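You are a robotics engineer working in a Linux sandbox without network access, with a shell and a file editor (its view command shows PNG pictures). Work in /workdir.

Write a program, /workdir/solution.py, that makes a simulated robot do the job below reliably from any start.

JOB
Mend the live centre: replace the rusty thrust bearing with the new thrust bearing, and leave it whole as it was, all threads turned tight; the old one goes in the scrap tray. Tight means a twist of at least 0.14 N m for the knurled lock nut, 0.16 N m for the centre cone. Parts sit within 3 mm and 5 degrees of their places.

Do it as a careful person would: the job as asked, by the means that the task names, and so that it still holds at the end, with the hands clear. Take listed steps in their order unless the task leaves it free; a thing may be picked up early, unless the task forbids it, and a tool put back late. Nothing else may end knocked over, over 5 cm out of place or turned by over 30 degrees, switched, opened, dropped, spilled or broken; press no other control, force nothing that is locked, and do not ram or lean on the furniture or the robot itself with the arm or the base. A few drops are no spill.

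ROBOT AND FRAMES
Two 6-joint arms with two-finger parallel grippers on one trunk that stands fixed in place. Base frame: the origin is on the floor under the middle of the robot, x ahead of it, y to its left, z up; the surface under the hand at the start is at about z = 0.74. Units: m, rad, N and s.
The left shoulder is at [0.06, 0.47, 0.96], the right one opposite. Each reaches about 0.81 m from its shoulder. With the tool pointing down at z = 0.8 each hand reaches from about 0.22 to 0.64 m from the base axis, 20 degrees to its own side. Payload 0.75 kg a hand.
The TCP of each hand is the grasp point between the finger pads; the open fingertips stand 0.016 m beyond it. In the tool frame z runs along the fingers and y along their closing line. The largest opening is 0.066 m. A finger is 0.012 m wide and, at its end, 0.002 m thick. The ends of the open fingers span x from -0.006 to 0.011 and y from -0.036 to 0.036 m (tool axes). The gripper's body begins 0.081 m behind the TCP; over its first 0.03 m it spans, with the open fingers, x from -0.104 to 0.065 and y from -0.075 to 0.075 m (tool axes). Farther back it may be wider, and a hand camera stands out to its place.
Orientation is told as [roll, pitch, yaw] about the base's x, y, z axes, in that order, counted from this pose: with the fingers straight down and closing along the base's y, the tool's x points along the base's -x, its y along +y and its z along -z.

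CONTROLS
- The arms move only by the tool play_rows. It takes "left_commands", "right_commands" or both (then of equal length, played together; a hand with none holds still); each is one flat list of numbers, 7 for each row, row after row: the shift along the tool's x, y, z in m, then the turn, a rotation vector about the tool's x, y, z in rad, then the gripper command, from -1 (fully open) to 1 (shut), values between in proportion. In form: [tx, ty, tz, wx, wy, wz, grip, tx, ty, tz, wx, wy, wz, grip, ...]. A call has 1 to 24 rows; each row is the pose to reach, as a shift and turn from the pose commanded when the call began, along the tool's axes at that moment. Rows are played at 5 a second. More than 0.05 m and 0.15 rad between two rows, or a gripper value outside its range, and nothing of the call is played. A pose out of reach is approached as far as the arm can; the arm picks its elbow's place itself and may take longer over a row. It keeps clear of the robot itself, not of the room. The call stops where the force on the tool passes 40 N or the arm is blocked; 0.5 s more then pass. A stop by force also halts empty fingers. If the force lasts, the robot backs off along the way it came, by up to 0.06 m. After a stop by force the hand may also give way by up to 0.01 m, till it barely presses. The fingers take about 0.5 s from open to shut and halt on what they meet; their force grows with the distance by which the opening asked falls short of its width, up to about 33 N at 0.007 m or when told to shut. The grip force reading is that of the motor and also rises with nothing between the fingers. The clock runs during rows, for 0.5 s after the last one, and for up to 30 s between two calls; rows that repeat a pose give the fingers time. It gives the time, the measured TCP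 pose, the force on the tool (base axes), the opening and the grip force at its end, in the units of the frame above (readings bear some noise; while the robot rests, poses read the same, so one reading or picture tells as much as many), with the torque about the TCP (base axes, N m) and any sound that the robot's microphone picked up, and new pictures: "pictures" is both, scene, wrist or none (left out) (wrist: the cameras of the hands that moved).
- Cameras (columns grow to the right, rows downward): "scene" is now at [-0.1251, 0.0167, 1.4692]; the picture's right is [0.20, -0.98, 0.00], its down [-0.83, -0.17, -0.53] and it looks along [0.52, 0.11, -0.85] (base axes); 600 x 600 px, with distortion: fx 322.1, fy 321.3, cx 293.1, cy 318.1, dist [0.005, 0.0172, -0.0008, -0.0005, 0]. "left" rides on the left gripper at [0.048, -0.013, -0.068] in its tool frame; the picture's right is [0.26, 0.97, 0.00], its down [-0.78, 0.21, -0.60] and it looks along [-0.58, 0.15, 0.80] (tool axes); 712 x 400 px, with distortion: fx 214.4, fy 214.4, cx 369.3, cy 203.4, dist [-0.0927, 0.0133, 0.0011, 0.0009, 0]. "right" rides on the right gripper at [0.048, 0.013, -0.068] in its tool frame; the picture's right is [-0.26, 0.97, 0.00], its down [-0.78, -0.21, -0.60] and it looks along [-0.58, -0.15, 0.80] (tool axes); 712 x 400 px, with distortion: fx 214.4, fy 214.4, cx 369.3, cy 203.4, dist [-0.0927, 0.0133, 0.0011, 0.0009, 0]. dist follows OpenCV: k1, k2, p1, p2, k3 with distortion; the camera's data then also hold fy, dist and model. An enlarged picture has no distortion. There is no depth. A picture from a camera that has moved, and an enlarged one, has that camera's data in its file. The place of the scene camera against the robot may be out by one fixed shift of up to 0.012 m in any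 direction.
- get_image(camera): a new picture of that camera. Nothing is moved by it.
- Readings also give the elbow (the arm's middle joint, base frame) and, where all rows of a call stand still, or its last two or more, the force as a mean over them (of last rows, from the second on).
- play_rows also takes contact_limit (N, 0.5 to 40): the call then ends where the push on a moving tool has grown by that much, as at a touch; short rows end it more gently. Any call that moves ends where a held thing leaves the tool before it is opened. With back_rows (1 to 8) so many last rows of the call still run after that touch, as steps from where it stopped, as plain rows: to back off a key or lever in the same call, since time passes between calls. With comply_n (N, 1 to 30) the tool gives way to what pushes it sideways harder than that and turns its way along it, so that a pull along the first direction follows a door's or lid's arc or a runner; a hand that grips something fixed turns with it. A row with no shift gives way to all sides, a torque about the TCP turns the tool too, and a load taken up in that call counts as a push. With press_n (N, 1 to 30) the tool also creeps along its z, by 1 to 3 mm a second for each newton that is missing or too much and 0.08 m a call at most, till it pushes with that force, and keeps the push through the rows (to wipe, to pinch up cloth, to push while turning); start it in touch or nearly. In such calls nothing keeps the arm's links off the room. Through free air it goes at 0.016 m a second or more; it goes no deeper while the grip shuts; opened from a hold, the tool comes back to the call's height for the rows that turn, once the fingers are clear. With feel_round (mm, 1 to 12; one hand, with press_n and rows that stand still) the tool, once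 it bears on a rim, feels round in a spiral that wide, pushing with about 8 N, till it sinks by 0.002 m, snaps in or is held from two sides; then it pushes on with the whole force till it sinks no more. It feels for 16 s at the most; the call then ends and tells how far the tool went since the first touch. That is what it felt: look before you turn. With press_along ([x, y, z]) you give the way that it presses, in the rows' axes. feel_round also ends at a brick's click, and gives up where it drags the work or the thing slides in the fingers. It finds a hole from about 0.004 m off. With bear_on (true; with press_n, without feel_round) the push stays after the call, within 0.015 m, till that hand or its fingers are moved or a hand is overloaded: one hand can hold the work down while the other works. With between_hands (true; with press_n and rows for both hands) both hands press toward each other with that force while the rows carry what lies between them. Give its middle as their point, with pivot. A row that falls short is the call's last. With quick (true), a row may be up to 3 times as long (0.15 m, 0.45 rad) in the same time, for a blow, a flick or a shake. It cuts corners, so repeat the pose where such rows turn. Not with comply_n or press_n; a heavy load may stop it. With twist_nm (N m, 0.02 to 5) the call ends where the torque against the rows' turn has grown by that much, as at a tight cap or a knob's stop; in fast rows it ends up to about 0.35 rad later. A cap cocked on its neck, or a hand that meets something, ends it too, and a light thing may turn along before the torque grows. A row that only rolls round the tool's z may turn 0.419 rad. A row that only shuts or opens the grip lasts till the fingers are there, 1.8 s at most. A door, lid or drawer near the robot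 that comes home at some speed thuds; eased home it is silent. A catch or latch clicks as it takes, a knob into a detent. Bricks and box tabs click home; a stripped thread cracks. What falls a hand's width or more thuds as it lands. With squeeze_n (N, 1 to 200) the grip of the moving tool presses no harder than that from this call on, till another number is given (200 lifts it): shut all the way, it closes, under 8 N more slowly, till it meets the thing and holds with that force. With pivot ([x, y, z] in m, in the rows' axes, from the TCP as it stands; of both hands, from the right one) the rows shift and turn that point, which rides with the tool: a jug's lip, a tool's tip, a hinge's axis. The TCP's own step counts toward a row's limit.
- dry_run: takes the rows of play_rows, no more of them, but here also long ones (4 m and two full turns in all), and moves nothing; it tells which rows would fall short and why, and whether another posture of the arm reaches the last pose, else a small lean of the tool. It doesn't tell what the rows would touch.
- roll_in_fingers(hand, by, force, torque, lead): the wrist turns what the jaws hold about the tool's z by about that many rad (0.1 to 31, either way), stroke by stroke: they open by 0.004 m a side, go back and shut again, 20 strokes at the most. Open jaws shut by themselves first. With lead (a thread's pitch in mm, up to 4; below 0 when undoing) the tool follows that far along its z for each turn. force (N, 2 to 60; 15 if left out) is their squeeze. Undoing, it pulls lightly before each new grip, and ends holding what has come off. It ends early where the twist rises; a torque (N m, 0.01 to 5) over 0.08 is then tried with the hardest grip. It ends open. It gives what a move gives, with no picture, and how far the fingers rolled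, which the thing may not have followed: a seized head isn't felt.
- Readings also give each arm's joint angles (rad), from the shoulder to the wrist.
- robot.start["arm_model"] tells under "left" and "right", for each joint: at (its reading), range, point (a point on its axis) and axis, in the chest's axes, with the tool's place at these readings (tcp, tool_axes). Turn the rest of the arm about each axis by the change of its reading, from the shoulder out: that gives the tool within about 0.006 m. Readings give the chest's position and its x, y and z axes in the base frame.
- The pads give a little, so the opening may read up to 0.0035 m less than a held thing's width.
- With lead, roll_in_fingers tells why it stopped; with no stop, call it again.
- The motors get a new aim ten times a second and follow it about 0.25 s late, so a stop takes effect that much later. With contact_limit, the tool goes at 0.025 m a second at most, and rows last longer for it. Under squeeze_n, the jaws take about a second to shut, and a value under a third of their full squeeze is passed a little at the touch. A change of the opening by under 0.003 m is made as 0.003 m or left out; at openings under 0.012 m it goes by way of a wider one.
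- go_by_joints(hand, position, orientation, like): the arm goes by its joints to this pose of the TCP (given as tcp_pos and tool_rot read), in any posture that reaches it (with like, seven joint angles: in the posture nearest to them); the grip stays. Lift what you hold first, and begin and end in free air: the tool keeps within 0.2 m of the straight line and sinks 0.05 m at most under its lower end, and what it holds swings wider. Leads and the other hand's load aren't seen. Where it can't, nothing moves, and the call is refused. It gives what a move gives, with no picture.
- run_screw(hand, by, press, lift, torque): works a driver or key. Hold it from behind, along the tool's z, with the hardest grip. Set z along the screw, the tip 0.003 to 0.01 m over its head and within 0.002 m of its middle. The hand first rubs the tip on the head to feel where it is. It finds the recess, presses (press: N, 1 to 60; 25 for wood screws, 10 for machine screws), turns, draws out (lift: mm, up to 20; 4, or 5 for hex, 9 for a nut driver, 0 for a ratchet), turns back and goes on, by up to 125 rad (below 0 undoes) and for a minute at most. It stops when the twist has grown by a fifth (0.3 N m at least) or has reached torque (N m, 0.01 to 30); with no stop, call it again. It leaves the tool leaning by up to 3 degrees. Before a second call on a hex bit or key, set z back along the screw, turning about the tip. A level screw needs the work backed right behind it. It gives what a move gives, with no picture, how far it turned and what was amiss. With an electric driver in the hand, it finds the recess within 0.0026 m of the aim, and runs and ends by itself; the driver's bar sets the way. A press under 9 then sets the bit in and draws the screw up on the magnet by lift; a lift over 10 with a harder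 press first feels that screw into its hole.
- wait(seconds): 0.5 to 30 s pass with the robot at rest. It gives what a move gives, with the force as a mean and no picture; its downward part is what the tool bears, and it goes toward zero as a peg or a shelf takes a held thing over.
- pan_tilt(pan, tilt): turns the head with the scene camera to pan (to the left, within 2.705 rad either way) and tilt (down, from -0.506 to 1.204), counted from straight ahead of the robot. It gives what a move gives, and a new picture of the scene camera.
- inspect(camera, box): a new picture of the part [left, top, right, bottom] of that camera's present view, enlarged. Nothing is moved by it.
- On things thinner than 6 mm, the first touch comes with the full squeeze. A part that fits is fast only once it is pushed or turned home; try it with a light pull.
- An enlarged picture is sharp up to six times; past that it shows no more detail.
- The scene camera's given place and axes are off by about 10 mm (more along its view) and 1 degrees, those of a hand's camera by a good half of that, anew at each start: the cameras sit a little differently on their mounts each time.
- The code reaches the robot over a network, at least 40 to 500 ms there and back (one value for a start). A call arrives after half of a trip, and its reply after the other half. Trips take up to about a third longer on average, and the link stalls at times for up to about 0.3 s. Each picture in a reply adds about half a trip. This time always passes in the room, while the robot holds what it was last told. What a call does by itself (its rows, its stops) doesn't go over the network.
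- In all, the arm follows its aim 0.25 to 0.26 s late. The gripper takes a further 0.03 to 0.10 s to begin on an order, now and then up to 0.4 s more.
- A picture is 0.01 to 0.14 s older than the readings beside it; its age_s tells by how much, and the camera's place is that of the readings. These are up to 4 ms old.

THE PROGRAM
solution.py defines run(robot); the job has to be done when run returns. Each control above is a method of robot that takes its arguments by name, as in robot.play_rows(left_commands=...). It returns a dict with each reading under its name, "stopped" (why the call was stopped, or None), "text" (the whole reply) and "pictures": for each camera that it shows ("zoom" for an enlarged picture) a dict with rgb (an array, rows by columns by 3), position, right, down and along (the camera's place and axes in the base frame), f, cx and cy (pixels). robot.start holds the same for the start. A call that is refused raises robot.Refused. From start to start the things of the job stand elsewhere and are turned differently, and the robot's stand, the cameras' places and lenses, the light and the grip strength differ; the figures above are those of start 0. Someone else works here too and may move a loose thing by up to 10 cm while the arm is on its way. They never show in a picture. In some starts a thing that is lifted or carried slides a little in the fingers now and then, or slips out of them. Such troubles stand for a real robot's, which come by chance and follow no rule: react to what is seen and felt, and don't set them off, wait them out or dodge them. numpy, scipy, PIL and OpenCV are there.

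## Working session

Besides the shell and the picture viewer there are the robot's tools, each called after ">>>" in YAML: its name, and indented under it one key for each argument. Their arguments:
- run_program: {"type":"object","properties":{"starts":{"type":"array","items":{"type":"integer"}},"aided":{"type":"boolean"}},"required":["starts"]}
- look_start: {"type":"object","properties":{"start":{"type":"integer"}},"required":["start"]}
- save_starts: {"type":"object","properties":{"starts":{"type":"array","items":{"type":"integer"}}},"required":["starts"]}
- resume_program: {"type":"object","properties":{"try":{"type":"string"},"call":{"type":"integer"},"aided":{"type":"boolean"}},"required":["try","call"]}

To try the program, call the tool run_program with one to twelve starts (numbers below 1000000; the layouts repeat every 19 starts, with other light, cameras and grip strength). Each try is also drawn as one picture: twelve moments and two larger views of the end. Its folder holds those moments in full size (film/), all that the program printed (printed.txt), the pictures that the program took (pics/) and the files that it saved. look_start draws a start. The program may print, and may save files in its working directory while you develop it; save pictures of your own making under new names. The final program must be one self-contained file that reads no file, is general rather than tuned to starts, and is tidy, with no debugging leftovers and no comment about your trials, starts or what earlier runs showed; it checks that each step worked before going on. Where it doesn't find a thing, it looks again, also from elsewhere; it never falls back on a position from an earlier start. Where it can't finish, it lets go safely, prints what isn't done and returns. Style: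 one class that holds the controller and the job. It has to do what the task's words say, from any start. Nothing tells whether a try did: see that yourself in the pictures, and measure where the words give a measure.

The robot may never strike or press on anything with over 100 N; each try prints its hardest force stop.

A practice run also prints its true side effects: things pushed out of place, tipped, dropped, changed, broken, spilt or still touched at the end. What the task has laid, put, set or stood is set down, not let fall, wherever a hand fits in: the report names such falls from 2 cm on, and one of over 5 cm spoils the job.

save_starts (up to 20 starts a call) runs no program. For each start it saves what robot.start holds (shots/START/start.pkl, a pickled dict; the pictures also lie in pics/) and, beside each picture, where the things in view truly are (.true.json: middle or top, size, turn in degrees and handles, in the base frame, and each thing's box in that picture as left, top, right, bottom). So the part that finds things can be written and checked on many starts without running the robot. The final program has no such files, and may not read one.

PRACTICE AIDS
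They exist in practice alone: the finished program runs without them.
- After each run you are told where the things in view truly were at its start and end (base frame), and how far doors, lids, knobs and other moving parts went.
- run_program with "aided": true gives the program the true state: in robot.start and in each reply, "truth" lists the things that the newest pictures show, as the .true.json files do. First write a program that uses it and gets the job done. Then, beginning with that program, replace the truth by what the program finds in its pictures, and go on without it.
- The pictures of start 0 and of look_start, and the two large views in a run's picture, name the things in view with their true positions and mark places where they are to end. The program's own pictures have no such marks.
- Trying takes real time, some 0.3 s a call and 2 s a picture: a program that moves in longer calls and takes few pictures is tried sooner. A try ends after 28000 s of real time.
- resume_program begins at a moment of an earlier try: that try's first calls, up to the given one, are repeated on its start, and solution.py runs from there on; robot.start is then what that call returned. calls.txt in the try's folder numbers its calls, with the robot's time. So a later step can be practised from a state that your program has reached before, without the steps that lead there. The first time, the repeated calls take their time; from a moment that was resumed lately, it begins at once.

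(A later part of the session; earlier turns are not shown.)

```bash
cd /workdir; ls; ls dev; ls runs | tail -30; wc -l dev/core.py
```

```text
dev
pics
runs
shots
solution.py
start0
base.py
calls.py
cam.py
core.py
core_021.py
core_old.py
e1.py
e10.py
e11.py
e12.py
e13.py
e14.py
e2.py
e3.py
e4.py
e5.py
e6.py
e7.py
e8.py
e9.py
fr.py
hooks.py
kin.py
mk.sh
mont.py
off.py
res.py
rims.py
x1.py
x2.py
018_start0
019_start0
020_start0
021_start0
021_start10
021_start3
021_start7
022_start0
023_start0
024_start0
024_start1
024_start10
024_start17
024_start2
024_start3
024_start5
024_start7
025_start0
026_start11
026_start12
026_start13
026_start14
026_start15
026_start16
026_start18
026_start29
026_start4
026_start6
026_start8
026_start9
1323 dev/core.py
```

```bash
cd /workdir; sed -n 1,420p dev/core.py
```

```text
"""Replace the thrust bearing of a live centre.

The left arm works at the spindle; the right arm fetches and carries what lies beyond its reach. The arms read their
poses only roughly, so the hand cameras are calibrated on the fingers and on the screws of the base plate, and every
close approach is steered by them.
"""
import itertools
from collections import namedtuple
from functools import partial
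from types import SimpleNamespace

import cv2
import numpy as np
from scipy import ndimage
from scipy.optimize import least_squares
from scipy.spatial.transform import Rotation

UP = np.array([0.0, 0.0, 1.0])
FINGERS_DOWN = np.diag([-1.0, 1.0, -1.0])

# The robot.
SHOULDERS = {'left': np.array([0.06, 0.47, 0.96]), 'right': np.array([0.06, -0.47, 0.96])}
PARKED = {'left': np.array([0.3, 0.5, 1.07]), 'right': np.array([0.3, -0.4, 1.07])}
JOINTS = [0, 1, 3, 4, 5, 6]
HAND_LENGTH = 0.2
REACH = 0.588
WRIST_TURN = 2.75
FULL_OPENING = 0.066
FINGERTIP = 0.016
MOUNT_SPREAD = np.array([0.006] * 3 + [0.008] * 3)
PLAY_SPREAD = np.array([0.003, 0.0015, 0.0015, 0.005, 0.005, 0.005])
SLACK = np.array([0.003, 0.013, 0.009, 0.002, 0.004, 0.005])
HOP = np.array([0.005, -0.012, -0.016, 0.004, 0.028, 0.008])
# Boxes round the hand, in the tool frame: x from, x to, half width, z from, z to, share of the opening in the width.
HAND_BOXES = np.array([[-0.006, 0.011, 0.006, 0.006, 0.016, 0.5], [-0.011, 0.013, 0.012, -0.006, 0.006, 0.5],
                       [-0.014, 0.015, 0.016, -0.015, -0.006, 0.5], [-0.02, 0.02, 0.025, -0.035, -0.015, 0.5],
                       [-0.03, 0.03, 0.035, -0.081, -0.035, 0.5], [0.03, 0.068, 0.03, -0.1, -0.055, 0],
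                       [-0.035, 0.035, 0.075, -0.111, -0.081, 0], [-0.104, -0.03, 0.025, -0.14, -0.081, 0],
                       [-0.055, 0.055, 0.055, -0.25, -0.111, 0]])
SMALL_LEANS = (0, 0.1, -0.1, 0.2, -0.2)
LEANS = SMALL_LEANS + (0.3, -0.3, 0.4, -0.4, 0.5, -0.5, 0.6)
# Where the hands look over the bench from: hand, x, y and yaw.
LOOKOUTS = (('left', 0.32, 0.28, -0.3), ('left', 0.4, 0.16, -1.0), ('left', 0.44, 0.2, -2.8), ('left', 0.42, 0.14, 1.4),
            ('right', 0.32, -0.14, 0.3), ('right', 0.42, -0.12, 2.4))
# Where a hand looks at the plate from to be calibrated: outward, leftward, height, turn of the wrist and lean.
VIEWPOINTS = ((0, -0.025, 0.985, 0.7, 0), (-0.015, 0.01, 0.975, -0.3, 0), (0.015, 0.02, 0.97, -1.5, 0),
              (-0.05, 0, 0.965, 0, 0.25), (0.025, -0.035, 0.97, 1.6, 0), (0.01, -0.02, 0.96, 0.5, 0))

# The bench. Sizes are lengths along x, y and z.
TABLE = 0.74
TRAY_FLOOR = 0.744
SPINDLE_TOP = 0.88
WORK_AREA = ((0.2, 0.72), (-0.3, 0.6))
PLATE_SIZE = np.array([0.1, 0.13, 0.011])
BLOCK_SIZE = np.array([0.06, 0.06, 0.04])
SCREWS = np.array([[x, y, 0.015] for x in (-0.038, 0.038) for y in (-0.053, 0.053)])
LEAFLET = np.array([[0, -0.21, 0], [0, 0.21, 0], [0.16, 0.21, 0.265], [0.16, -0.21, 0.265]])
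Tray = namedtuple('Tray', 'name size tint inset rows')
PARTS_TRAY = Tray('parts tray', (0.17, 0.2, 0.012), (-3, 6, -3), 0.043, 2)
SCRAP_TRAY = Tray('scrap tray', (0.12, 0.1, 0.03), (2.2, -1.1, -1.1), 0.038, 3)
PLATE_TINT = (-7, 0, 7)

# Turned parts. point: length of the conical top; seat: height of the underside when fitted; thread: how far it screws
# down; hold: height of the TCP over the underside; warmth: range of log(red / blue); rims: radius and height of edges.
Part = namedtuple('Part', 'name radius bore height point seat thread tight hold weight warmth rims')
PITCH = 0.0015
LOOSENING = 0.6
SEATED = 0.0037
GOOD_FIT, FAIR_FIT = 0.28, 0.23
THRUST_RIMS = ((0.0158, 0.015), (0.0077, 0.0146), (0.016, 0.001), (0.0073, 0.002))
NEW = Part('new thrust bearing', 0.016, 0.0073, 0.015, 0, 0.8235, 0, 0, 0.0185, 0, (-0.45, 0.35), THRUST_RIMS)
RUSTY = Part('rusty thrust bearing', 0.016, 0.0073, 0.015, 0, 0.8235, 0, 0, 0.0185, 0, (0.35, 3), THRUST_RIMS)
SPACER = Part('brass spacer', 0.0115, 0.0073, 0.014, 0, 0.8385, 0, 0, 0.0195, 0, (0.3, 3),
              ((0.0115, 0.0136), (0.0076, 0.0138), (0.0115, 0.001), (0.0073, 0.002)))
BALL = Part('sealed ball bearing', 0.016, 0.0073, 0.011, 0, 0.8525, 0, 0, 0.018, 0, (-3, -0.3),
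            ((0.0159, 0.0107), (0.014, 0.0106), (0.0099, 0.011), (0.0077, 0.0106), (0.016, 0.0005), (0.0074, 0.0014)))
NUT = Part('knurled lock nut', 0.0132, 0.0054, 0.015, 0, 0.8635, 0.009, 0.14, 0.0195, 0, (-0.45, 0.45),
           ((0.0132, 0.015), (0.0054, 0.0142), (0.0137, 0.004), (0.0058, 0.001)))
CONE = Part('centre cone', 0.0209, 0, 0.104, 0.032, 0.813, 0.005, 0.16, 0.036, 5, (-0.6, 0.6),
            ((0.0207, 0.0004), (0.0207, 0.0415), (0.0209, 0.0718)))


def turn(vector):
    return cv2.Rodrigues(np.asarray(vector, float))[0]


def turn_vector(matrix):
    return Rotation.from_matrix(matrix).as_rotvec()


def frame(position=(0, 0, 0), axes=np.eye(3)):
    pose = np.eye(4)
    pose[:3, :3], pose[:3, 3] = axes, position
    return pose


def on_table(x, y, yaw=0.0):
    return frame([x, y, TABLE], turn(UP * yaw))


def nudge(pose, twist):
    """The pose shifted, and turned about its own origin, along the outer axes."""
    return frame(pose[:3, 3] + twist[:3], turn(twist[3:]) @ pose[:3, :3])


def raised(pose, height):
    return frame(pose[:3, 3] + UP * height, pose[:3, :3])


def apply(pose, points):
    return np.asarray(points) @ pose[:3, :3].T + pose[:3, 3]


def inverse(pose):
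    return frame(-pose[:3, 3] @ pose[:3, :3], pose[:3, :3].T)


def upright(position, yaw=0.0, lean=0.0):
    """A tool pose with level closing line; a positive lean points the fingers away from the camera's side."""
    return frame(position, turn(UP * yaw) @ turn([0, -lean, 0]) @ FINGERS_DOWN)


def grasp_pose(part, place, yaw, lean=0.0, off_axis=0.003):
    """The tool's pose with the ends of the pads, off_axis along the tool's x, on the axis of a part at place."""
    pads = upright(place + UP * (part.hold - 0.012 + 0.004 * abs(lean)), yaw, lean)
    return pads @ frame([-off_axis, 0, -0.012])


def stretch(hand, tool):
    """The distance from the shoulder to the wrist."""
    return np.linalg.norm(apply(tool, -HAND_LENGTH * UP) - SHOULDERS[hand])


def apart(one, other):
    """The level distance."""
    return np.linalg.norm((np.asarray(one) - other)[..., :2], axis=-1)


def within(pose, size, place):
    """Whether a place lies over a rectangle."""
    return bool((np.abs(apply(inverse(pose), place)[:2]) < np.array(size[:2]) / 2).all())


def bearing(origin, target):
    return np.arctan2(target[1] - origin[1], target[0] - origin[0])


def grid(*ticks):
    return np.stack(np.meshgrid(*ticks, indexing='ij'), -1).reshape(-1, len(ticks))


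def box_corners(size):
    return grid([-0.5, 0.5], [-0.5, 0.5], [0, 1]) * size


def box_walls(size):
    corners = np.array([[-0.5, -0.5, 0], [-0.5, 0.5, 0], [0.5, 0.5, 0], [0.5, -0.5, 0]]) * size
    rim = polygon(corners, 0.005)[0]
    return np.concatenate([rim + UP * height for height in np.arange(size[2], 0, -0.008)])


def column(place, radius, top):
    """Points on an upright cylinder that reaches from the table to the given height."""
    angles, heights = grid(np.arange(16) * np.pi / 8, np.arange(top, TABLE, -0.008)).T
    return np.c_[place[0] + radius * np.cos(angles), place[1] + radius * np.sin(angles), heights]


def polygon(corners, spacing):
    """Points along a closed polygon, and its direction at each."""
    points, tangents = [], []
    for start, end in zip(corners, np.roll(corners, -1, axis=0)):
        length = np.linalg.norm(end - start)
        shares = np.arange(0, 1, spacing / length)
        points.append(start + np.outer(shares, end - start))
        tangents.append(np.tile((end - start) / length, (len(shares), 1)))
    return np.concatenate(points), np.concatenate(tangents)


def clearance(tool, opening, points):
    """The least distance between the hand and the points."""
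    local = apply(inverse(tool), points)[:, None]
    x_from, x_to, half, z_from, z_to, share = HAND_BOXES.T
    low, high = np.c_[x_from, -half - share * opening, z_from], np.c_[x_to, half + share * opening, z_to]
    return np.linalg.norm(np.maximum(np.maximum(low - local, local - high), 0), axis=2).min(initial=1)


def camera_pose(picture):
    u, _, v = np.linalg.svd(np.array([picture['right'], picture['down'], picture['along']]).T)
    return frame(picture['position'], u @ v)


def project(view, points, pose=None):
    local = apply(inverse(view.pose if pose is None else pose), points)
    return local[..., :2] / np.maximum(local[..., 2:], 1e-3) * view.f + view.centre


def sample(image, pixels):
    flat = pixels.reshape(-1, 2)
    out = [ndimage.map_coordinates(layer, flat.T[::-1], order=1, cval=np.nan)
           for layer in np.atleast_3d(image).transpose(2, 0, 1)]
    return np.stack(out, -1).reshape(pixels.shape[:-1] + image.shape[2:])


def log_colours(rgb):
    return np.log(rgb.astype(np.float32) + 14)


def normals(view, points, tangents, pose=None):
    pixels = project(view, points, pose)
    along = project(view, points + 1e-4 * tangents, pose) - pixels
    along /= np.linalg.norm(along, axis=-1, keepdims=True) + 1e-12
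    return pixels, along[..., ::-1] * [-1, 1]


def top_view(view, centre, half, step):
    """The picture laid onto the level plane through centre; columns run along x, rows along y."""
    ticks = np.arange(-int(half / step), int(half / step) + 1) * step
    points = np.stack(np.meshgrid(ticks, ticks, [0.0]), -1)[:, :, 0] + centre
    pixels = project(view, points).astype(np.float32)
    return cv2.remap(view.rgb, pixels, None, cv2.INTER_CUBIC), points


def part_outline(part, stem, eye):
    """Points and directions of the edges of a part that are seen from eye, past a stem that runs through its bore."""
    facing = np.arctan2(eye[1], eye[0])
    points, tangents = [], []
    for radius, height in part.rims:
        angles = facing + np.linspace(-np.pi, np.pi, int(16 + radius * 1500), endpoint=False)
        points.append(np.c_[radius * np.cos(angles), radius * np.sin(angles), np.full_like(angles, height)])
        tangents.append(np.c_[-np.sin(angles), np.cos(angles), 0 * angles])
    heights = np.arange(0.003, part.height - part.point - 0.001, 0.004)
    for side in (-1, 1):
        angle = facing + side * np.arccos(min(part.radius / np.hypot(*eye[:2]), 1))
        points.append(np.outer(heights, UP) + part.radius * np.array([np.cos(angle), np.sin(angle), 0]))
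        tangents.append(np.tile(UP, (len(heights), 1)))
    points, tangents = np.concatenate(points), np.concatenate(tangents)
    rays = (eye - points) / np.linalg.norm(eye - points, axis=1, keepdims=True)
    path = points + rays * np.geomspace(0.001, 0.08, 30)[:, None, None]
    radius, height = np.hypot(path[..., 0], path[..., 1]), path[..., 2]
    wall = part.radius * np.minimum(1, (part.height - height) / (part.point + 1e-6))
    hidden = ((radius < wall - 0.0005) & (radius > part.bore + 0.0003) & (height > 0)).any(0)
    hidden |= ((radius < part.bore - 0.0003) & (height < stem)).any(0)
    return points[~hidden], tangents[~hidden]


def edge_field(view, blur):
    """Products of the colour gradients, scaled so that faint and strong edges count much alike."""
    blur = round(blur, 1)
    if blur not in view.fields:
        level = cv2.GaussianBlur(log_colours(view.rgb), (0, 0), blur)
        down, right = (blur * slope for slope in np.gradient(level, axis=(0, 1)))
        field = np.dstack([(right * right).mean(2), (right * down).mean(2), (down * down).mean(2)])
        size = 2 * int(1.5 * blur + 1) + 1
        strongest = cv2.blur(cv2.dilate(np.sqrt(field[..., 0] + field[..., 2]), np.ones((size, size))), (size, size))
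        view.fields[blur] = field / (strongest[..., None] + 0.02) ** 2
    return view.fields[blur]


def fit_outline(view, outline, size, pose, span, step, finest):
    """The pose within span (a twist) at which an outline best meets the picture's edges, and its score."""
    lever = np.r_[1, 1, 1, [size] * 3]
    free = np.asarray(span) > 0
    pixel = np.linalg.norm(view.pose[:3, 3] - pose[:3, 3]) / view.f
    step = max(step, 1.3 * pixel)
    counts = np.ceil(np.asarray(span) * lever / step).astype(int)
    while True:
        twists = grid(*[np.arange(-count, count + 1) for count in counts]) * step / lever
        points, tangents = outline(apply(inverse(pose), view.pose[:3, 3]))
        points = apply(pose, points)
        x, y = normals(view, points, tangents @ pose[:3, :3].T)[1].T
        pivot = points.mean(0)
        edges = edge_field(view, max(0.55 * step / pixel, 0.9))
        scores = []
        for some in np.array_split(twists, len(twists) // 4000 + 1):
            pixels = project(view, points + some[:, None, :3] + np.cross(some[:, None, 3:], points - pivot))
            field = cv2.remap(edges, pixels.astype(np.float32), None, cv2.INTER_LINEAR)
            across = field[..., 0] * x * x + 2 * field[..., 1] * x * y + field[..., 2] * y * y
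            along = field[..., 0] + field[..., 2] - across
            scores.extend((np.sqrt(np.abs(across)) - np.sqrt(np.abs(along))).mean(1))
        best = twists[np.argmax(scores)]
        pose = nudge(pose, np.r_[best[:3] + np.cross(best[3:], pose[:3, 3] - pivot), best[3:]])
        if step < finest:
            return pose, max(scores)
        step, counts = step / 2, 3 * free if free.sum() < 4 else 2 * free


def fit_part(view, part, pose, span, stem=0.0, finest=0.0002):
    return fit_outline(view, partial(part_outline, part, stem), 0.6 * part.height + 0.006, pose, span, 0.001, finest)


def finger_outline(opening):
    """Points and directions of the fingertips' edges as a hand camera sees them, in the tool frame."""
    points, tangents = [], []
    for side in (-1, 1):
        near = np.array([0.0084, side * opening / 2, FINGERTIP])
        far = np.array([-0.0017, side * opening / 2, FINGERTIP])
        outer = near + [0, side * 0.0015, 0]
        for start, end in ((outer + 0.014 * np.array([0.195, side * 0.451, -1]), outer), (near, far),
                           (far, far + 0.014 * np.array([-0.361, side * 0.101, -1]))):
            points += [start + share * (end - start) for share in np.linspace(0.12, 0.88, 9)]
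            tangents += [side * (end - start) / np.linalg.norm(end - start)] * 9
    return np.array(points), np.array(tangents)


def screw_heads(view, centre, half):
    """Places, on the level of centre, of whole bright screw heads with a dark socket."""
    step = 0.0003
    image, points = top_view(view, centre, half, step)
    grey = cv2.GaussianBlur(image.astype(np.float32).mean(2), (0, 0), 1.2)
    level = np.log(grey + 12)
    ring = np.zeros((23, 23), np.uint8)
    cv2.circle(ring, (11, 11), 10, 1)
    response = cv2.GaussianBlur(cv2.erode(level, ring) - level, (0, 0), 1.0)
    rows, columns = np.nonzero((response == cv2.dilate(response, np.ones((15, 15)))) & (response > 0.3))
    y, x = np.mgrid[-15:16, -15:16]
    radius = np.hypot(x, y)
    heads = []
    for place in np.c_[columns, rows].astype(float):
        for _ in range(3):
            patch = cv2.getRectSubPix(grey, (31, 31), tuple(place))
            rim = patch[(radius > 9.5) & (radius < 12.5)]
            dark, bright = patch[radius < 2].mean(), np.median(rim)
            weight = np.clip((0.65 - (patch - dark) / max(bright - dark, 1)) / 0.4, 0, 1) * (radius < 10) + 1e-9
            place += [(weight * x).sum() / weight.sum(), (weight * y).sum() / weight.sum()]
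        if np.percentile(rim, 3) > dark + 0.62 * (bright - dark) and 25 < weight.sum() < 200:
            heads.append(points[0, 0] + np.r_[place * step, 0])
    return np.reshape(heads, (-1, 3))


def pair_screws(heads, plate, slack, tolerance):
    """The plate's screws that were seen, and their heads, for a plate that lies within slack of the given pose."""
    expected = apply(plate, SCREWS)
    best = (0, 0, [], [])
    for head, screw in itertools.product(heads, expected):
        if apart(head, screw) < slack:
            gaps = apart(expected[:, None] + head - screw, heads)
            which = np.nonzero(gaps.min(1) < tolerance)[0]
            if (len(which), -apart(head, screw)) > best[:2]:
                best = (len(which), -apart(head, screw), which, gaps.argmin(1)[which])
    return SCREWS[best[2]], heads[best[3]]


class LiveCentreRepair:
    """Steers the robot through the job. A step that fails raises RuntimeError."""

    def __init__(self, robot):
        self.robot = robot
        self.state = robot.start
        self.model = robot.start['arm_model']
        self.lenses, self.white = {}, {}
        for camera, picture in robot.start['pictures'].items():
            self.lenses[camera] = dict(picture, size=picture['rgb'].shape[1::-1], rgb=None)
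            colours = log_colours(picture['rgb'][picture['rgb'].mean(2) > np.median(picture['rgb'])])
            self.white[camera] = np.median(colours - colours[:, 1:2], axis=0)
        self.reading = {hand: self.read_pose(hand) for hand in SHOULDERS}
        self.command = dict(self.reading)
        self.nominal_mount = {hand: inverse(self.reading[hand]) @ camera_pose(self.lenses[hand]) for hand in SHOULDERS}
        self.mount_error, self.joint_error, self.play, self.side = (
            {hand: np.zeros(6) for hand in SHOULDERS} for _ in range(4))
        self.grip = dict.fromkeys(SHOULDERS, -1.0)
        self.calibrated = set()
        self.scene_error = np.zeros(6)
        self.plate = self.leaflet = None
        self.trays = {}
        self.bare_spots = []
        self.places = {}
        self.held = None

    # ------------------------------------------------------------------ the arms' model

    def call(self, control, **arguments):
        try:
            reply = getattr(self.robot, control)(**arguments)
        except self.robot.Refused as refusal:
            raise RuntimeError(f'{control} was refused: {refusal}')
        if 'left_tcp_pos' in reply:
            self.state = reply
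            self.reading = {hand: self.read_pose(hand) for hand in SHOULDERS}
        return reply

    def read_pose(self, hand):
        axes = Rotation.from_euler('xyz', self.state[hand + '_tool_rot']).as_matrix() @ FINGERS_DOWN
        return frame(self.state[hand + '_tcp_pos'], axes)

    def jacobian(self, hand):
        model, angles = self.model[hand], self.state[hand + '_joint angles']
        chain = frame(self.state['chest position'], np.array(self.state['chest axes']).T)
        columns = []
        for joint in JOINTS:
            axis, point = np.array(model['axis'][joint]), np.array(model['point'][joint])
            direction = chain[:3, :3] @ axis
            columns.append(np.r_[np.cross(direction, self.reading[hand][:3, 3] - apply(chain, point)), direction])
            rotation = turn(axis * (angles[joint] - model['at'][joint]))
            chain = chain @ frame(point - rotation @ point, rotation)
        return np.array(columns).T

    def tool(self, hand):
        """Best estimate of where the tool truly is."""
        return nudge(self.reading[hand], self.jacobian(hand) @ (self.joint_error[hand] + self.play[hand]))

    def mount(self, hand, error=None):
        return nudge(self.nominal_mount[hand], self.mount_error[hand] if error is None else error)

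    def opening(self, hand):
        return self.state[hand + '_gripper_width']

    def wrist_angle(self, hand):
        """How far the wrist is turned from its middle; positive is anticlockwise seen from above."""
        return self.state[hand + '_joint angles'][-1] * (1 if hand == 'left' else -1)

    # ------------------------------------------------------------------ cameras

    def look(self, camera, points, margin=8):
        """An enlarged picture that holds the given points."""
        lens = self.lenses[camera]
        if camera == 'scene':
            pose = nudge(camera_pose(lens), self.scene_error)
        else:
            pose = self.tool(camera) @ self.mount(camera)
        local = apply(inverse(pose), points)
```

```bash
cd /workdir; sed -n 420,860p dev/core.py
```

```text
        local = apply(inverse(pose), points)
        flat = np.clip(local[:, :2] / np.maximum(local[:, 2:], 1e-3), -2, 2)
        radius = np.minimum((flat ** 2).sum(1, keepdims=True), 4)
        k1, k2 = lens.get('dist', (0, 0))[:2]
        pixels = flat * (1 + k1 * radius + k2 * radius ** 2) * lens['f'] + [lens['cx'], lens['cy']]
        size = np.array(lens['size'])
        half = np.minimum(np.maximum(np.ptp(pixels, axis=0) / 2 + margin, size / 12), size / 2)
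        middle = np.clip((pixels.min(0) + pixels.max(0)) / 2, half, size - half)
        box = [int(round(value)) for value in (*(middle - half), *(middle + half))]
        picture = self.call('inspect', camera=camera, box=box)['pictures']['zoom']
        view = SimpleNamespace(camera=camera, rgb=picture['rgb'], f=picture['f'], fields={},
                               centre=np.array([picture['cx'], picture['cy']]))
        if camera == 'scene':
            view.reading = camera_pose(picture)
            view.pose = nudge(view.reading, self.scene_error)
        else:
            view.reading = self.reading[camera] = camera_pose(picture) @ inverse(self.nominal_mount[camera])
            view.jacobian = self.jacobian(camera)
            view.pose = self.tool(camera) @ self.mount(camera)
        return view

    def tint(self, view, weights):
        """How strongly each pixel shows a colour, with the camera's own cast taken out."""
        colours = cv2.GaussianBlur(log_colours(view.rgb), (0, 0), 1.0) - self.white[view.camera]
        return colours @ np.float32(weights)

    def blobs(self, view, weights):
        """The pixels of each patch of a colour, largest first."""
        labels, _ = ndimage.label(ndimage.binary_opening(self.tint(view, weights) > 1))
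        sizes = np.bincount(labels.ravel())[1:]
        return [np.argwhere(labels == index + 1)[:, ::-1] for index in np.argsort(-sizes)[:8] if sizes[index] > 150]

    @staticmethod
    def on_level(view, pixel, height):
        ray = view.pose[:3, :3] @ np.r_[(pixel - view.centre) / view.f, 1]
        return view.pose[:3, 3] + ray * (height - view.pose[2, 3]) / ray[2]

    # ------------------------------------------------------------------ finding the things on the bench

    def find_plate(self, overview):
        """Find the base plate by its colour and the pattern of its screws."""
        for blob in self.blobs(overview, PLATE_TINT):
            guess = self.on_level(overview, blob.mean(0), TABLE + SCREWS[0, 2])
            if not all(low < value < high for value, (low, high) in zip(guess, WORK_AREA)):
                continue
            view = self.look(overview.camera, guess + box_corners([0.2, 0.2, 0]), margin=0)
            heads = screw_heads(view, guess, 0.11)
            for yaw in sorted(np.arange(-1.56, 1.6, 0.06), key=abs):
                screws, found = pair_screws(heads, on_table(*guess[:2], yaw), 0.04, 0.006)
                if len(screws) >= 3:
                    fit = least_squares(lambda x: (apply(on_table(*x), screws) - found).ravel(), [*guess[:2], yaw])
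                    self.plate = on_table(*fit.x)
                    return True
        return False

    def find_tray(self, view, tray):
        """Fit the tray's outline to the patch of its colour."""
        angles = np.arange(24) * np.pi / 12
        directions = np.array([np.cos(angles), np.sin(angles)])
        rounded = box_corners(np.subtract(tray.size, [0.007, 0.007, 0.005])) + UP * 0.005
        for blob in self.blobs(view, tray.tint)[:2]:
            extent = (blob @ directions).max(0)

            def misfit(x):
                return (project(view, apply(on_table(*x), rounded)) @ directions).max(0) - extent

            guess = self.on_level(view, blob.mean(0), TABLE)
            fit = min((least_squares(misfit, [*guess[:2], yaw], loss='soft_l1', x_scale=[0.01, 0.01, 0.1])
                       for yaw in np.arange(6) * np.pi / 6), key=lambda result: result.cost)
            error = np.abs(fit.fun).mean() * np.linalg.norm(guess - view.pose[:3, 3]) / view.f
            self.dbg('tray', tray.name, fit.x, round(error, 4))
            if error < 0.004:
                self.trays[tray] = on_table(*fit.x)
                return True
        return False

    def find_leaflet(self, view):
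        """Find the leaflet that stands behind the spindle, so as to keep clear of it."""
        def fit(pose, span, finest):
            return fit_outline(view, lambda eye: polygon(LEAFLET, 0.025), 0.2, pose, span, 0.006, finest)

        x, y = self.plate[:2, 3]
        poses = [fit(on_table(x + 0.22, y, yaw), [0.14, 0.2, 0, 0, 0, 0], 1) for yaw in np.arange(-0.5, 0.51, 0.04)]
        pose, score = fit(max(poses, key=lambda found: found[1])[0], [0.01, 0.01, 0, 0, 0, 0.04], 0.003)
        self.dbg('leaflet', pose[:2, 3], turn_vector(pose[:3, :3])[2].round(2), round(score, 2))
        if score > 0.25:
            self.leaflet = pose

    def find_bare_spots(self, view):
        """Note where the table's top is seen with nothing on it."""
        spots = grid(np.arange(0.26, 0.56, 0.02), np.arange(-0.14, 0.3, 0.02), [TABLE])
        patch = grid(*[np.linspace(-0.033, 0.033, 9)] * 2, [0])
        grey = cv2.GaussianBlur(log_colours(view.rgb).mean(2), (0, 0), 1.5)
        shades = np.nan_to_num(sample(grey, project(view, spots[:, None] + patch)))
        table = np.percentile(shades[np.abs(spots[:, 0] - self.plate[0, 3]) < 0.06], 65)
        self.bare_spots = spots[(np.ptp(shades, axis=1) < 0.16) & (np.abs(shades.mean(1) - table) < 0.22)]

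    def find_loose_parts(self, view):
        """Look whether the parts on the bench still lie at their places; one that is hidden keeps its place."""
        last = {part: self.places.pop(part) for part in list(self.places) if not self.on_spindle(part)}
        missing = [part for part in last if not self.see(view.camera, part, self.resting(last[part]), [0.012, 0.012, 0])]
        self.places.update({part: last[part] for part in missing if not self.search(view, part)})

    def lookouts(self):
        """Views of the whole bench, one after another: from the head, and then from the hands."""
        area = np.r_[grid(*WORK_AREA, [TABLE]), [[0.85, 0.15, 1.02]]]
        for hand in SHOULDERS:
            self.park(hand)
        if self.calibrated:
            self.calibrate_scene()
        yield self.look('scene', area, margin=0)
        for hand, x, y, yaw in LOOKOUTS:
            self.make_ready(hand)
            self.set_opening(hand, 0)
            self.travel(hand, upright([x, y, 1.0], yaw))
            yield self.look(hand, area, margin=0)

    def survey(self):
        """Look where the trays, the leaflet and the loose parts now are."""
        wanted = [PARTS_TRAY, SCRAP_TRAY]
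        for view in self.lookouts():
            if view.camera == 'scene':
                self.find_leaflet(view)
                self.find_bare_spots(view)
            wanted = [tray for tray in wanted if not self.find_tray(view, tray)]
            if view.camera == 'scene':
                self.find_loose_parts(view)
            if not wanted:
                return
        if wanted[-1] not in self.trays:
            raise RuntimeError(f'the {wanted[-1].name} was not found')

    def look_at_part(self, camera, part, place, span):
        """Where, within span of place, the picture best shows the part, and how well."""
        size = np.array([2 * part.radius + 0.008] * 2 + [part.height - part.point]) + 2 * np.array(span)
        view = self.look(camera, place - UP * span[2] + box_corners(size))
        pose, score = fit_part(view, part, frame(place), [*span, 0, 0, 0], self.stem(place))
        face = column(pose[:3, 3], (part.radius + part.bore) / 2, TABLE + 0.001)
        face[:, 2] = pose[2, 3] + part.height - part.point / 2
        warmth = np.median(np.nan_to_num(sample(self.tint(view, (1, 0, -1)), project(view, face))))
        self.dbg('see', camera, part.name, pose[:3, 3], 'score %.2f warm %.2f' % (score, warmth), part=part, at=pose)
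        return pose[:3, 3], score * (part.warmth[0] < warmth < part.warmth[1])

    def see(self, camera, part, place, span):
        """Note the part's place if it is seen near the given one."""
        found, score = self.look_at_part(camera, part, place, span)
        if score > GOOD_FIT:
            self.places[part] = found
        return score > GOOD_FIT

    def look_at_spindle(self, part):
        """The place of a part on the spindle, or None if it isn't seen there."""
        self.locate('left')
        low, high = part.seat - 0.003, SPINDLE_TOP
        place, score = self.look_at_part('left', part, self.on_axis((low + high) / 2), [0, 0, (high - low) / 2])
        return place if score > FAIR_FIT else None

    def search_spindle(self, part):
        """Look down on the spindle, from up to three sides, for a part; its place is noted if it is there."""
        self.make_ready('left')
        self.set_opening('left', FULL_OPENING)
        over = self.on_axis(self.travel_height())
        self.places.pop(part, None)
        for twist in (0, 1.5, -1.5):
            self.travel('left', upright(over, self.yaw_at('left', over, twist)))
            if (place := self.look_at_spindle(part)) is not None:
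                self.places[part] = place
                return True
        return False

    def search(self, view, part):
        """Look over a view for a part that lies on the bench, and then closely at the likeliest places."""
        taken = [self.plate[:3, 3]] + list(self.places.values())
        candidates = []
        for tile in grid(*[np.arange(low, high, 0.06) for low, high in WORK_AREA], [TABLE]):
            pose, score = fit_part(view, part, frame(self.resting(tile)), [0.031, 0.031, 0, 0, 0, 0], finest=1)
            hidden = self.leaflet is not None and (np.abs(apply(inverse(self.leaflet), pose[:3, 3]) - [1, 0, 0]) < [1, 0.25, 1]).all()
            if score > 0.1 and not hidden and apart(taken, pose[:3, 3]).min() > 0.022:
                candidates.append((score, pose[:3, 3]))
        for _, place in sorted(candidates, key=lambda candidate: -candidate[0])[:5]:
            if self.see(view.camera, part, self.resting(place), [0.006, 0.006, 0]):
                return True
        return False

    def where(self, part):
        """The place of a part, which is searched for if it isn't known."""
        if part in self.places or any(self.search(view, part) for view in self.lookouts()) or self.search_spindle(part):
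            return self.places[part]
        raise RuntimeError(f'the {part.name} was not found')

    def on_axis(self, height):
        return np.r_[self.plate[:2, 3], height]

    def stem(self, place):
        """How far the spindle reaches up through a part at this place."""
        return max(SPINDLE_TOP - place[2], 0) if apart(place, self.plate[:3, 3]) < 0.01 else 0

    def on_spindle(self, part):
        return part in self.places and apart(self.places[part], self.plate[:3, 3]) < 0.01

    def resting(self, place):
        """The point under place on which a part would rest."""
        floors = [(self.plate, size, TABLE + size[2]) for size in (PLATE_SIZE, BLOCK_SIZE)]
        floors += [(pose, tray.size, TRAY_FLOOR) for tray, pose in self.trays.items()]
        heights = [height for pose, size, height in floors if within(pose, size, place)]
        return np.r_[place[:2], max(heights, default=TABLE)]

    # ------------------------------------------------------------------ calibration

    def calibrate_mount(self, hand):
        """Find how the hand's camera sits on its mount, from the outline of the fingers."""
        shots = []
        for width in (0.02, FULL_OPENING):
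            self.set_opening(hand, width)
            view = self.look(hand, apply(self.tool(hand), finger_outline(0.06)[0]), margin=32)
            shots.append((view, view.rgb.astype(np.float32).mean(2), *finger_outline(self.opening(hand))))
        shifts = grid(*[np.linspace(-0.018, 0.018, 25)] * 3)
        contrast = 0
        for view, grey, points, tangents in shots:
            _, across = normals(view, points, tangents, self.nominal_mount[hand])
            pixels = project(view, points - shifts[:, None], self.nominal_mount[hand])
            soft = cv2.GaussianBlur(np.log(grey + 20), (0, 0), 3)
            contrast += np.nan_to_num(sample(soft, pixels + 5 * across) - sample(soft, pixels - 5 * across)).mean(1)
        error = np.r_[shifts[contrast.argmax()], 0, 0, 0]

        def misfit(error):
            return np.concatenate([((project(view, points, self.mount(hand, error)) - found) * across).sum(1)
                                   for view, points, found, across in edges])

        for reach in (10, 5, 3):
            edges = []
            for view, grey, points, tangents in shots:
                pixels, across = normals(view, points, tangents, self.mount(hand, error))
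                ticks = np.arange(-reach, reach + 0.1, 0.25)
                profile = sample(grey, pixels[:, None] + ticks[:, None] * across[:, None])
                slope = np.nan_to_num(ndimage.gaussian_filter1d(profile, 3, axis=1, order=1, mode='nearest'))
                seen = slope.max(1) > 1.5
                edges.append((view, points[seen], (pixels + ticks[slope.argmax(1), None] * across)[seen], across[seen]))
            error = least_squares(lambda x: np.r_[misfit(x) / 0.7, x / MOUNT_SPREAD], error,
                                  loss='soft_l1', x_scale=MOUNT_SPREAD).x
        self.mount_error[hand] = error
        self.dbg('mount', hand, error[:3] * 1e3, np.degrees(error[3:]), (np.abs(misfit(error)) < 1).sum())
        return (np.abs(misfit(error)) < 1).sum() > 60

    def look_at_plate(self, camera, slack):
        """A view of the base plate, with a note of which screws it shows, and where."""
        view = self.look(camera, apply(self.plate, SCREWS + np.sign(SCREWS) * [slack + 0.006, slack + 0.006, 0]), 2)
        heads = screw_heads(view, self.on_axis(TABLE + SCREWS[0, 2]), 0.075 + slack)
        view.screws, found = pair_screws(heads, self.plate, slack, 0.001 + 0.3 * slack)
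        view.pixels = project(view, found)
        return view

    @staticmethod
    def screw_misfit(view, plate, camera):
        return (project(view, apply(plate, view.screws), camera) - view.pixels).ravel() / 0.2

    def calibrate_joints(self, hand, views):
        """Fit the joints' offsets, and the mount once more, to views of the screws. The left arm places the plate."""
        spread = np.r_[[0.0004] * 3, [0.004] * 3, [0.02] * 6, [0.02 if hand == 'left' else 1e-5] * 3,
                       np.tile(PLAY_SPREAD, len(views))]
        lever = FINGERTIP * UP - self.mount(hand)[:3, 3]

        def unpack(x):
            x = x * spread
            mount_error = self.mount_error[hand] + np.r_[x[:3] - np.cross(x[3:6], lever), x[3:6]]
            return mount_error, x[6:12], nudge(self.plate, np.r_[x[12:14], 0, 0, 0, x[14]]), x[15:].reshape(-1, 6)

        def misfit(x):
            mount_error, joints, plate, plays = unpack(x)
            mount = self.mount(hand, mount_error)
            return np.concatenate([self.screw_misfit(view, plate, nudge(view.reading, view.jacobian @ (joints + play)) @ mount)
                                   for view, play in zip(views, plays)] + [x])

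        fit = least_squares(misfit, np.zeros(len(spread)), loss='soft_l1', f_scale=2, max_nfev=60)
        self.dbg('joints', hand, np.degrees(unpack(fit.x)[0][3:]).round(1), np.degrees(unpack(fit.x)[1]).round(1), unpack(fit.x)[2][:2, 3], 'cost %.0f' % fit.cost, [len(v.screws) for v in views])
        if fit.cost > 25 * len(views):
            return False
        self.mount_error[hand], self.joint_error[hand], self.plate, plays = unpack(fit.x)
        self.play[hand] = plays[-1]
        return True

    def calibrate(self, hand):
        """Calibrate a hand's camera and the arm's joints from viewpoints near the plate."""
        distance = apart(self.plate[:3, 3], SHOULDERS[hand])
        outward = self.yaw_at(hand, self.plate[:3, 3])
        views, mounted = [], False
        for attempt in range(3):
            stand = frame(SHOULDERS[hand] * [1, 1, 0], turn(UP * outward))
            stand = stand @ frame([min(distance - 0.035, 0.5) - 0.02 * attempt, 0, 0])
            for x, y, z, twist, lean in VIEWPOINTS:
                self.travel(hand, upright(apply(stand, [x, y, z]), outward + twist * (1 if distance < 0.6 else 0.45), lean))
                mounted = mounted or self.calibrate_mount(hand)
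                views.append(self.look_at_plate(hand, 0.06))
            views = [view for view in views if len(view.screws) >= 3]
            if mounted and len(views) >= 3 and self.calibrate_joints(hand, views):
                self.calibrated.add(hand)
                return
        raise RuntimeError(f'the {hand} arm could not be calibrated')

    def calibrate_scene(self):
        """Bring the scene camera into line with the left arm, by the plate's screws."""
        view = self.look_at_plate('scene', 0.045)
        if len(view.screws) >= 3:
            spread = np.repeat([0.01, 0.015], 3)
            fit = least_squares(lambda x: np.r_[self.screw_misfit(view, self.plate, nudge(view.reading, x * spread)), x],
                                np.zeros(6))
            self.scene_error = fit.x * spread

    def locate(self, hand):
        """Take up the joints' present play from a view of the plate."""
        view = self.look_at_plate(hand, 0.012)
        if len(view.screws):
            spread = np.r_[PLAY_SPREAD[0], 0.004, 0.004, 1.5 * PLAY_SPREAD[3:]]

            def misfit(x):
                tool = nudge(view.reading, view.jacobian @ (self.joint_error[hand] + x * spread))
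                return np.r_[self.screw_misfit(view, self.plate, tool @ self.mount(hand)), x]

            fit = least_squares(misfit, self.play[hand] / spread, loss='soft_l1', f_scale=2)
            self.play[hand] = fit.x * spread
        self.dbg('  locate', len(view.screws), np.degrees(self.play[hand]).round(2), round(fit.cost, 1) if len(view.screws) else '')

    # ------------------------------------------------------------------ motion

    def play_rows(self, hand, steps, **options):
        """Play twists along the tool's axes; tells whether a touch or twist that was asked for ended them."""
        commands = [float(value) for step in steps for value in (*step, self.grip[hand])]
        stopped = self.call('play_rows', **{hand + '_commands': commands}, **options)['stopped'] or ''
        self.command[hand] = self.command[hand] @ frame(steps[-1][:3], turn(steps[-1][3:]))
        if stopped or np.abs(self.command[hand] - self.reading[hand]).max() > 0.12:
            self.command[hand], self.side[hand] = self.reading[hand], np.zeros(6)
        if self.holds(hand) and ('left the tool' in stopped or self.opening(hand) < self.held.part.radius):
            part = self.held.part
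            if apart(self.held_place(), self.plate[:3, 3]) < 0.05:
                self.places[part] = self.on_axis(part.seat + part.thread)
            self.held = None
            raise RuntimeError(f'the {part.name} slipped out of the fingers')
        if stopped and 'asked' not in stopped:
            raise RuntimeError(stopped)
        return bool(stopped)

    def play_twists(self, hand, twists, **options):
        """Play twists along the base's axes."""
        axes = self.command[hand][:3, :3]
        return self.play_rows(hand, [np.r_[twist[:3] @ axes, twist[3:] @ axes] for twist in twists], **options)

    def take_slack(self, hand, twist):
        """The extra command that takes each joint across its band of friction ahead of this twist."""
        jacobian = self.jacobian(hand)
        joints = np.linalg.solve(jacobian.T @ jacobian + 1e-5 * np.eye(6), jacobian.T @ twist)
        change = (np.sign(joints) - self.side[hand]) * np.minimum(np.abs(joints) / 0.003, 1)
        self.side[hand] = self.side[hand] + change
        return jacobian @ (SLACK * change)

    def shift(self, hand, twist, step=0.025, **options):
        """Move smoothly by a twist; tells whether a touch ended the move."""
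        count = int(np.ceil(max(np.linalg.norm(twist[:3]) / step, np.linalg.norm(twist[3:]) / 0.08, 1))) + 1
        calls = -(-count // 23)
        share = np.linspace(0, 1, -(-count // calls) + 1)
        share = share * share * (3 - 2 * share)
        for _ in range(calls):
            slack = self.take_slack(hand, twist)
            if options and np.linalg.norm(slack[:3]) > 0.002:
                self.play_twists(hand, [0.8 * slack])
                slack *= 0.2
            if self.play_twists(hand, slack + np.outer(share, twist / calls), **options):
                return True
            self.take_slack(hand, twist)
        return False

    def offset(self, hand, goal):
        tool = self.tool(hand)
        return np.r_[goal[:3, 3] - tool[:3, 3], turn_vector(goal[:3, :3] @ tool[:3, :3].T)]

    def move(self, hand, goal, **options):
        return self.shift(hand, self.offset(hand, self.within_reach(hand, goal)), **options)

    def hop(self, hand, twist):
        """Correct the pose by way of a small rise, so that each joint's friction always ends on the same side."""
        if np.linalg.norm(twist[:3]) > 0.025 or np.linalg.norm(twist[3:]) > 0.12:
            self.shift(hand, twist)
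            return
        if np.linalg.norm(twist[:3]) < 0.0015:
            twist = 0.7 * twist
        rise = self.jacobian(hand) @ HOP
        top = twist + rise + self.take_slack(hand, twist + rise)
        end = top - rise + self.take_slack(hand, -rise)
        self.play_twists(hand, [0.5 * top, top, top] + [end + rise * share ** 2 for share in np.linspace(1, 0, 8)])

    def spin(self, hand, angle, rise=0.0, pace=0.4, **options):
        """Turn the tool about its own axis; positive is clockwise seen from above."""
        shares = np.linspace(0, 1, int(abs(angle) / pace) + 2)[1:]
        return self.play_rows(hand, np.outer(shares, [0, 0, -rise, 0, 0, angle]), **options)

    def set_opening(self, hand, width, squeeze=200):
        """Move the fingers, with each joint's command in the middle of its band of friction, so that the arm stays."""
        relief = self.jacobian(hand) @ (-SLACK * self.side[hand])
        self.side[hand] = np.zeros(6)
        if relief.any():
            self.play_twists(hand, [relief])
        self.grip[hand] = float(np.clip(1 - 2 * width / FULL_OPENING, -1, 1))
        self.play_rows(hand, np.zeros((2, 6)), squeeze_n=squeeze)

    @staticmethod
    def yaw_at(hand, place, twist=0.0):
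        """The tool's yaw over a place with the wrist turned by twist from its middle."""
        return bearing(SHOULDERS[hand], place) + twist

    def within_reach(self, hand, goal):
        """The pose, leant outward about the fingertips or the held part as far as the arm's length asks."""
        pivot = apply(goal, self.held.pose[:3, 3] if self.holds(hand) else FINGERTIP * UP)
        lean = turn(turn(UP * self.yaw_at(hand, pivot)) @ [0, -0.01, 0])
        for _ in range(40):
            if stretch(hand, goal) < REACH:
                break
            goal = frame(pivot - lean @ pivot, lean) @ goal
        return goal

    def travel_height(self):
        """The height of the TCP at which the hand, and what it holds, clears all on the bench."""
        tops = [place[2] + part.height for part, place in self.places.items()]
        if CONE not in self.places and not self.held:
            tops.append(CONE.seat + CONE.thread + CONE.height)
        return max(SPINDLE_TOP, *tops) + 0.016 + (self.held.pose[2, 3] if self.held else FINGERTIP)

    def rise(self, hand):
        for _ in range(3):
            missing = self.travel_height() - self.tool(hand)[2, 3]
            if missing > 0.005:
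                self.move(hand, raised(self.tool(hand), missing), step=0.015)

    def travel(self, hand, goal):
        """Go up, across and down to a pose."""
        self.rise(hand)
        over = raised(goal, max(self.travel_height() - goal[2, 3], 0))
        twist = (bearing((0, 0), -goal[:3, 0]) - self.yaw_at(hand, goal[:3, 3]) + np.pi) % (2 * np.pi) - np.pi
        if abs(twist - self.wrist_angle(hand)) > 1.2:
            self.spin(hand, self.wrist_angle(hand) - twist)
        self.move(hand, raised(over, 0.025 * apart(over[:3, 3], self.tool(hand)[:3, 3])))
        if over[2, 3] > goal[2, 3]:
            twist = self.offset(hand, self.within_reach(hand, over))
```

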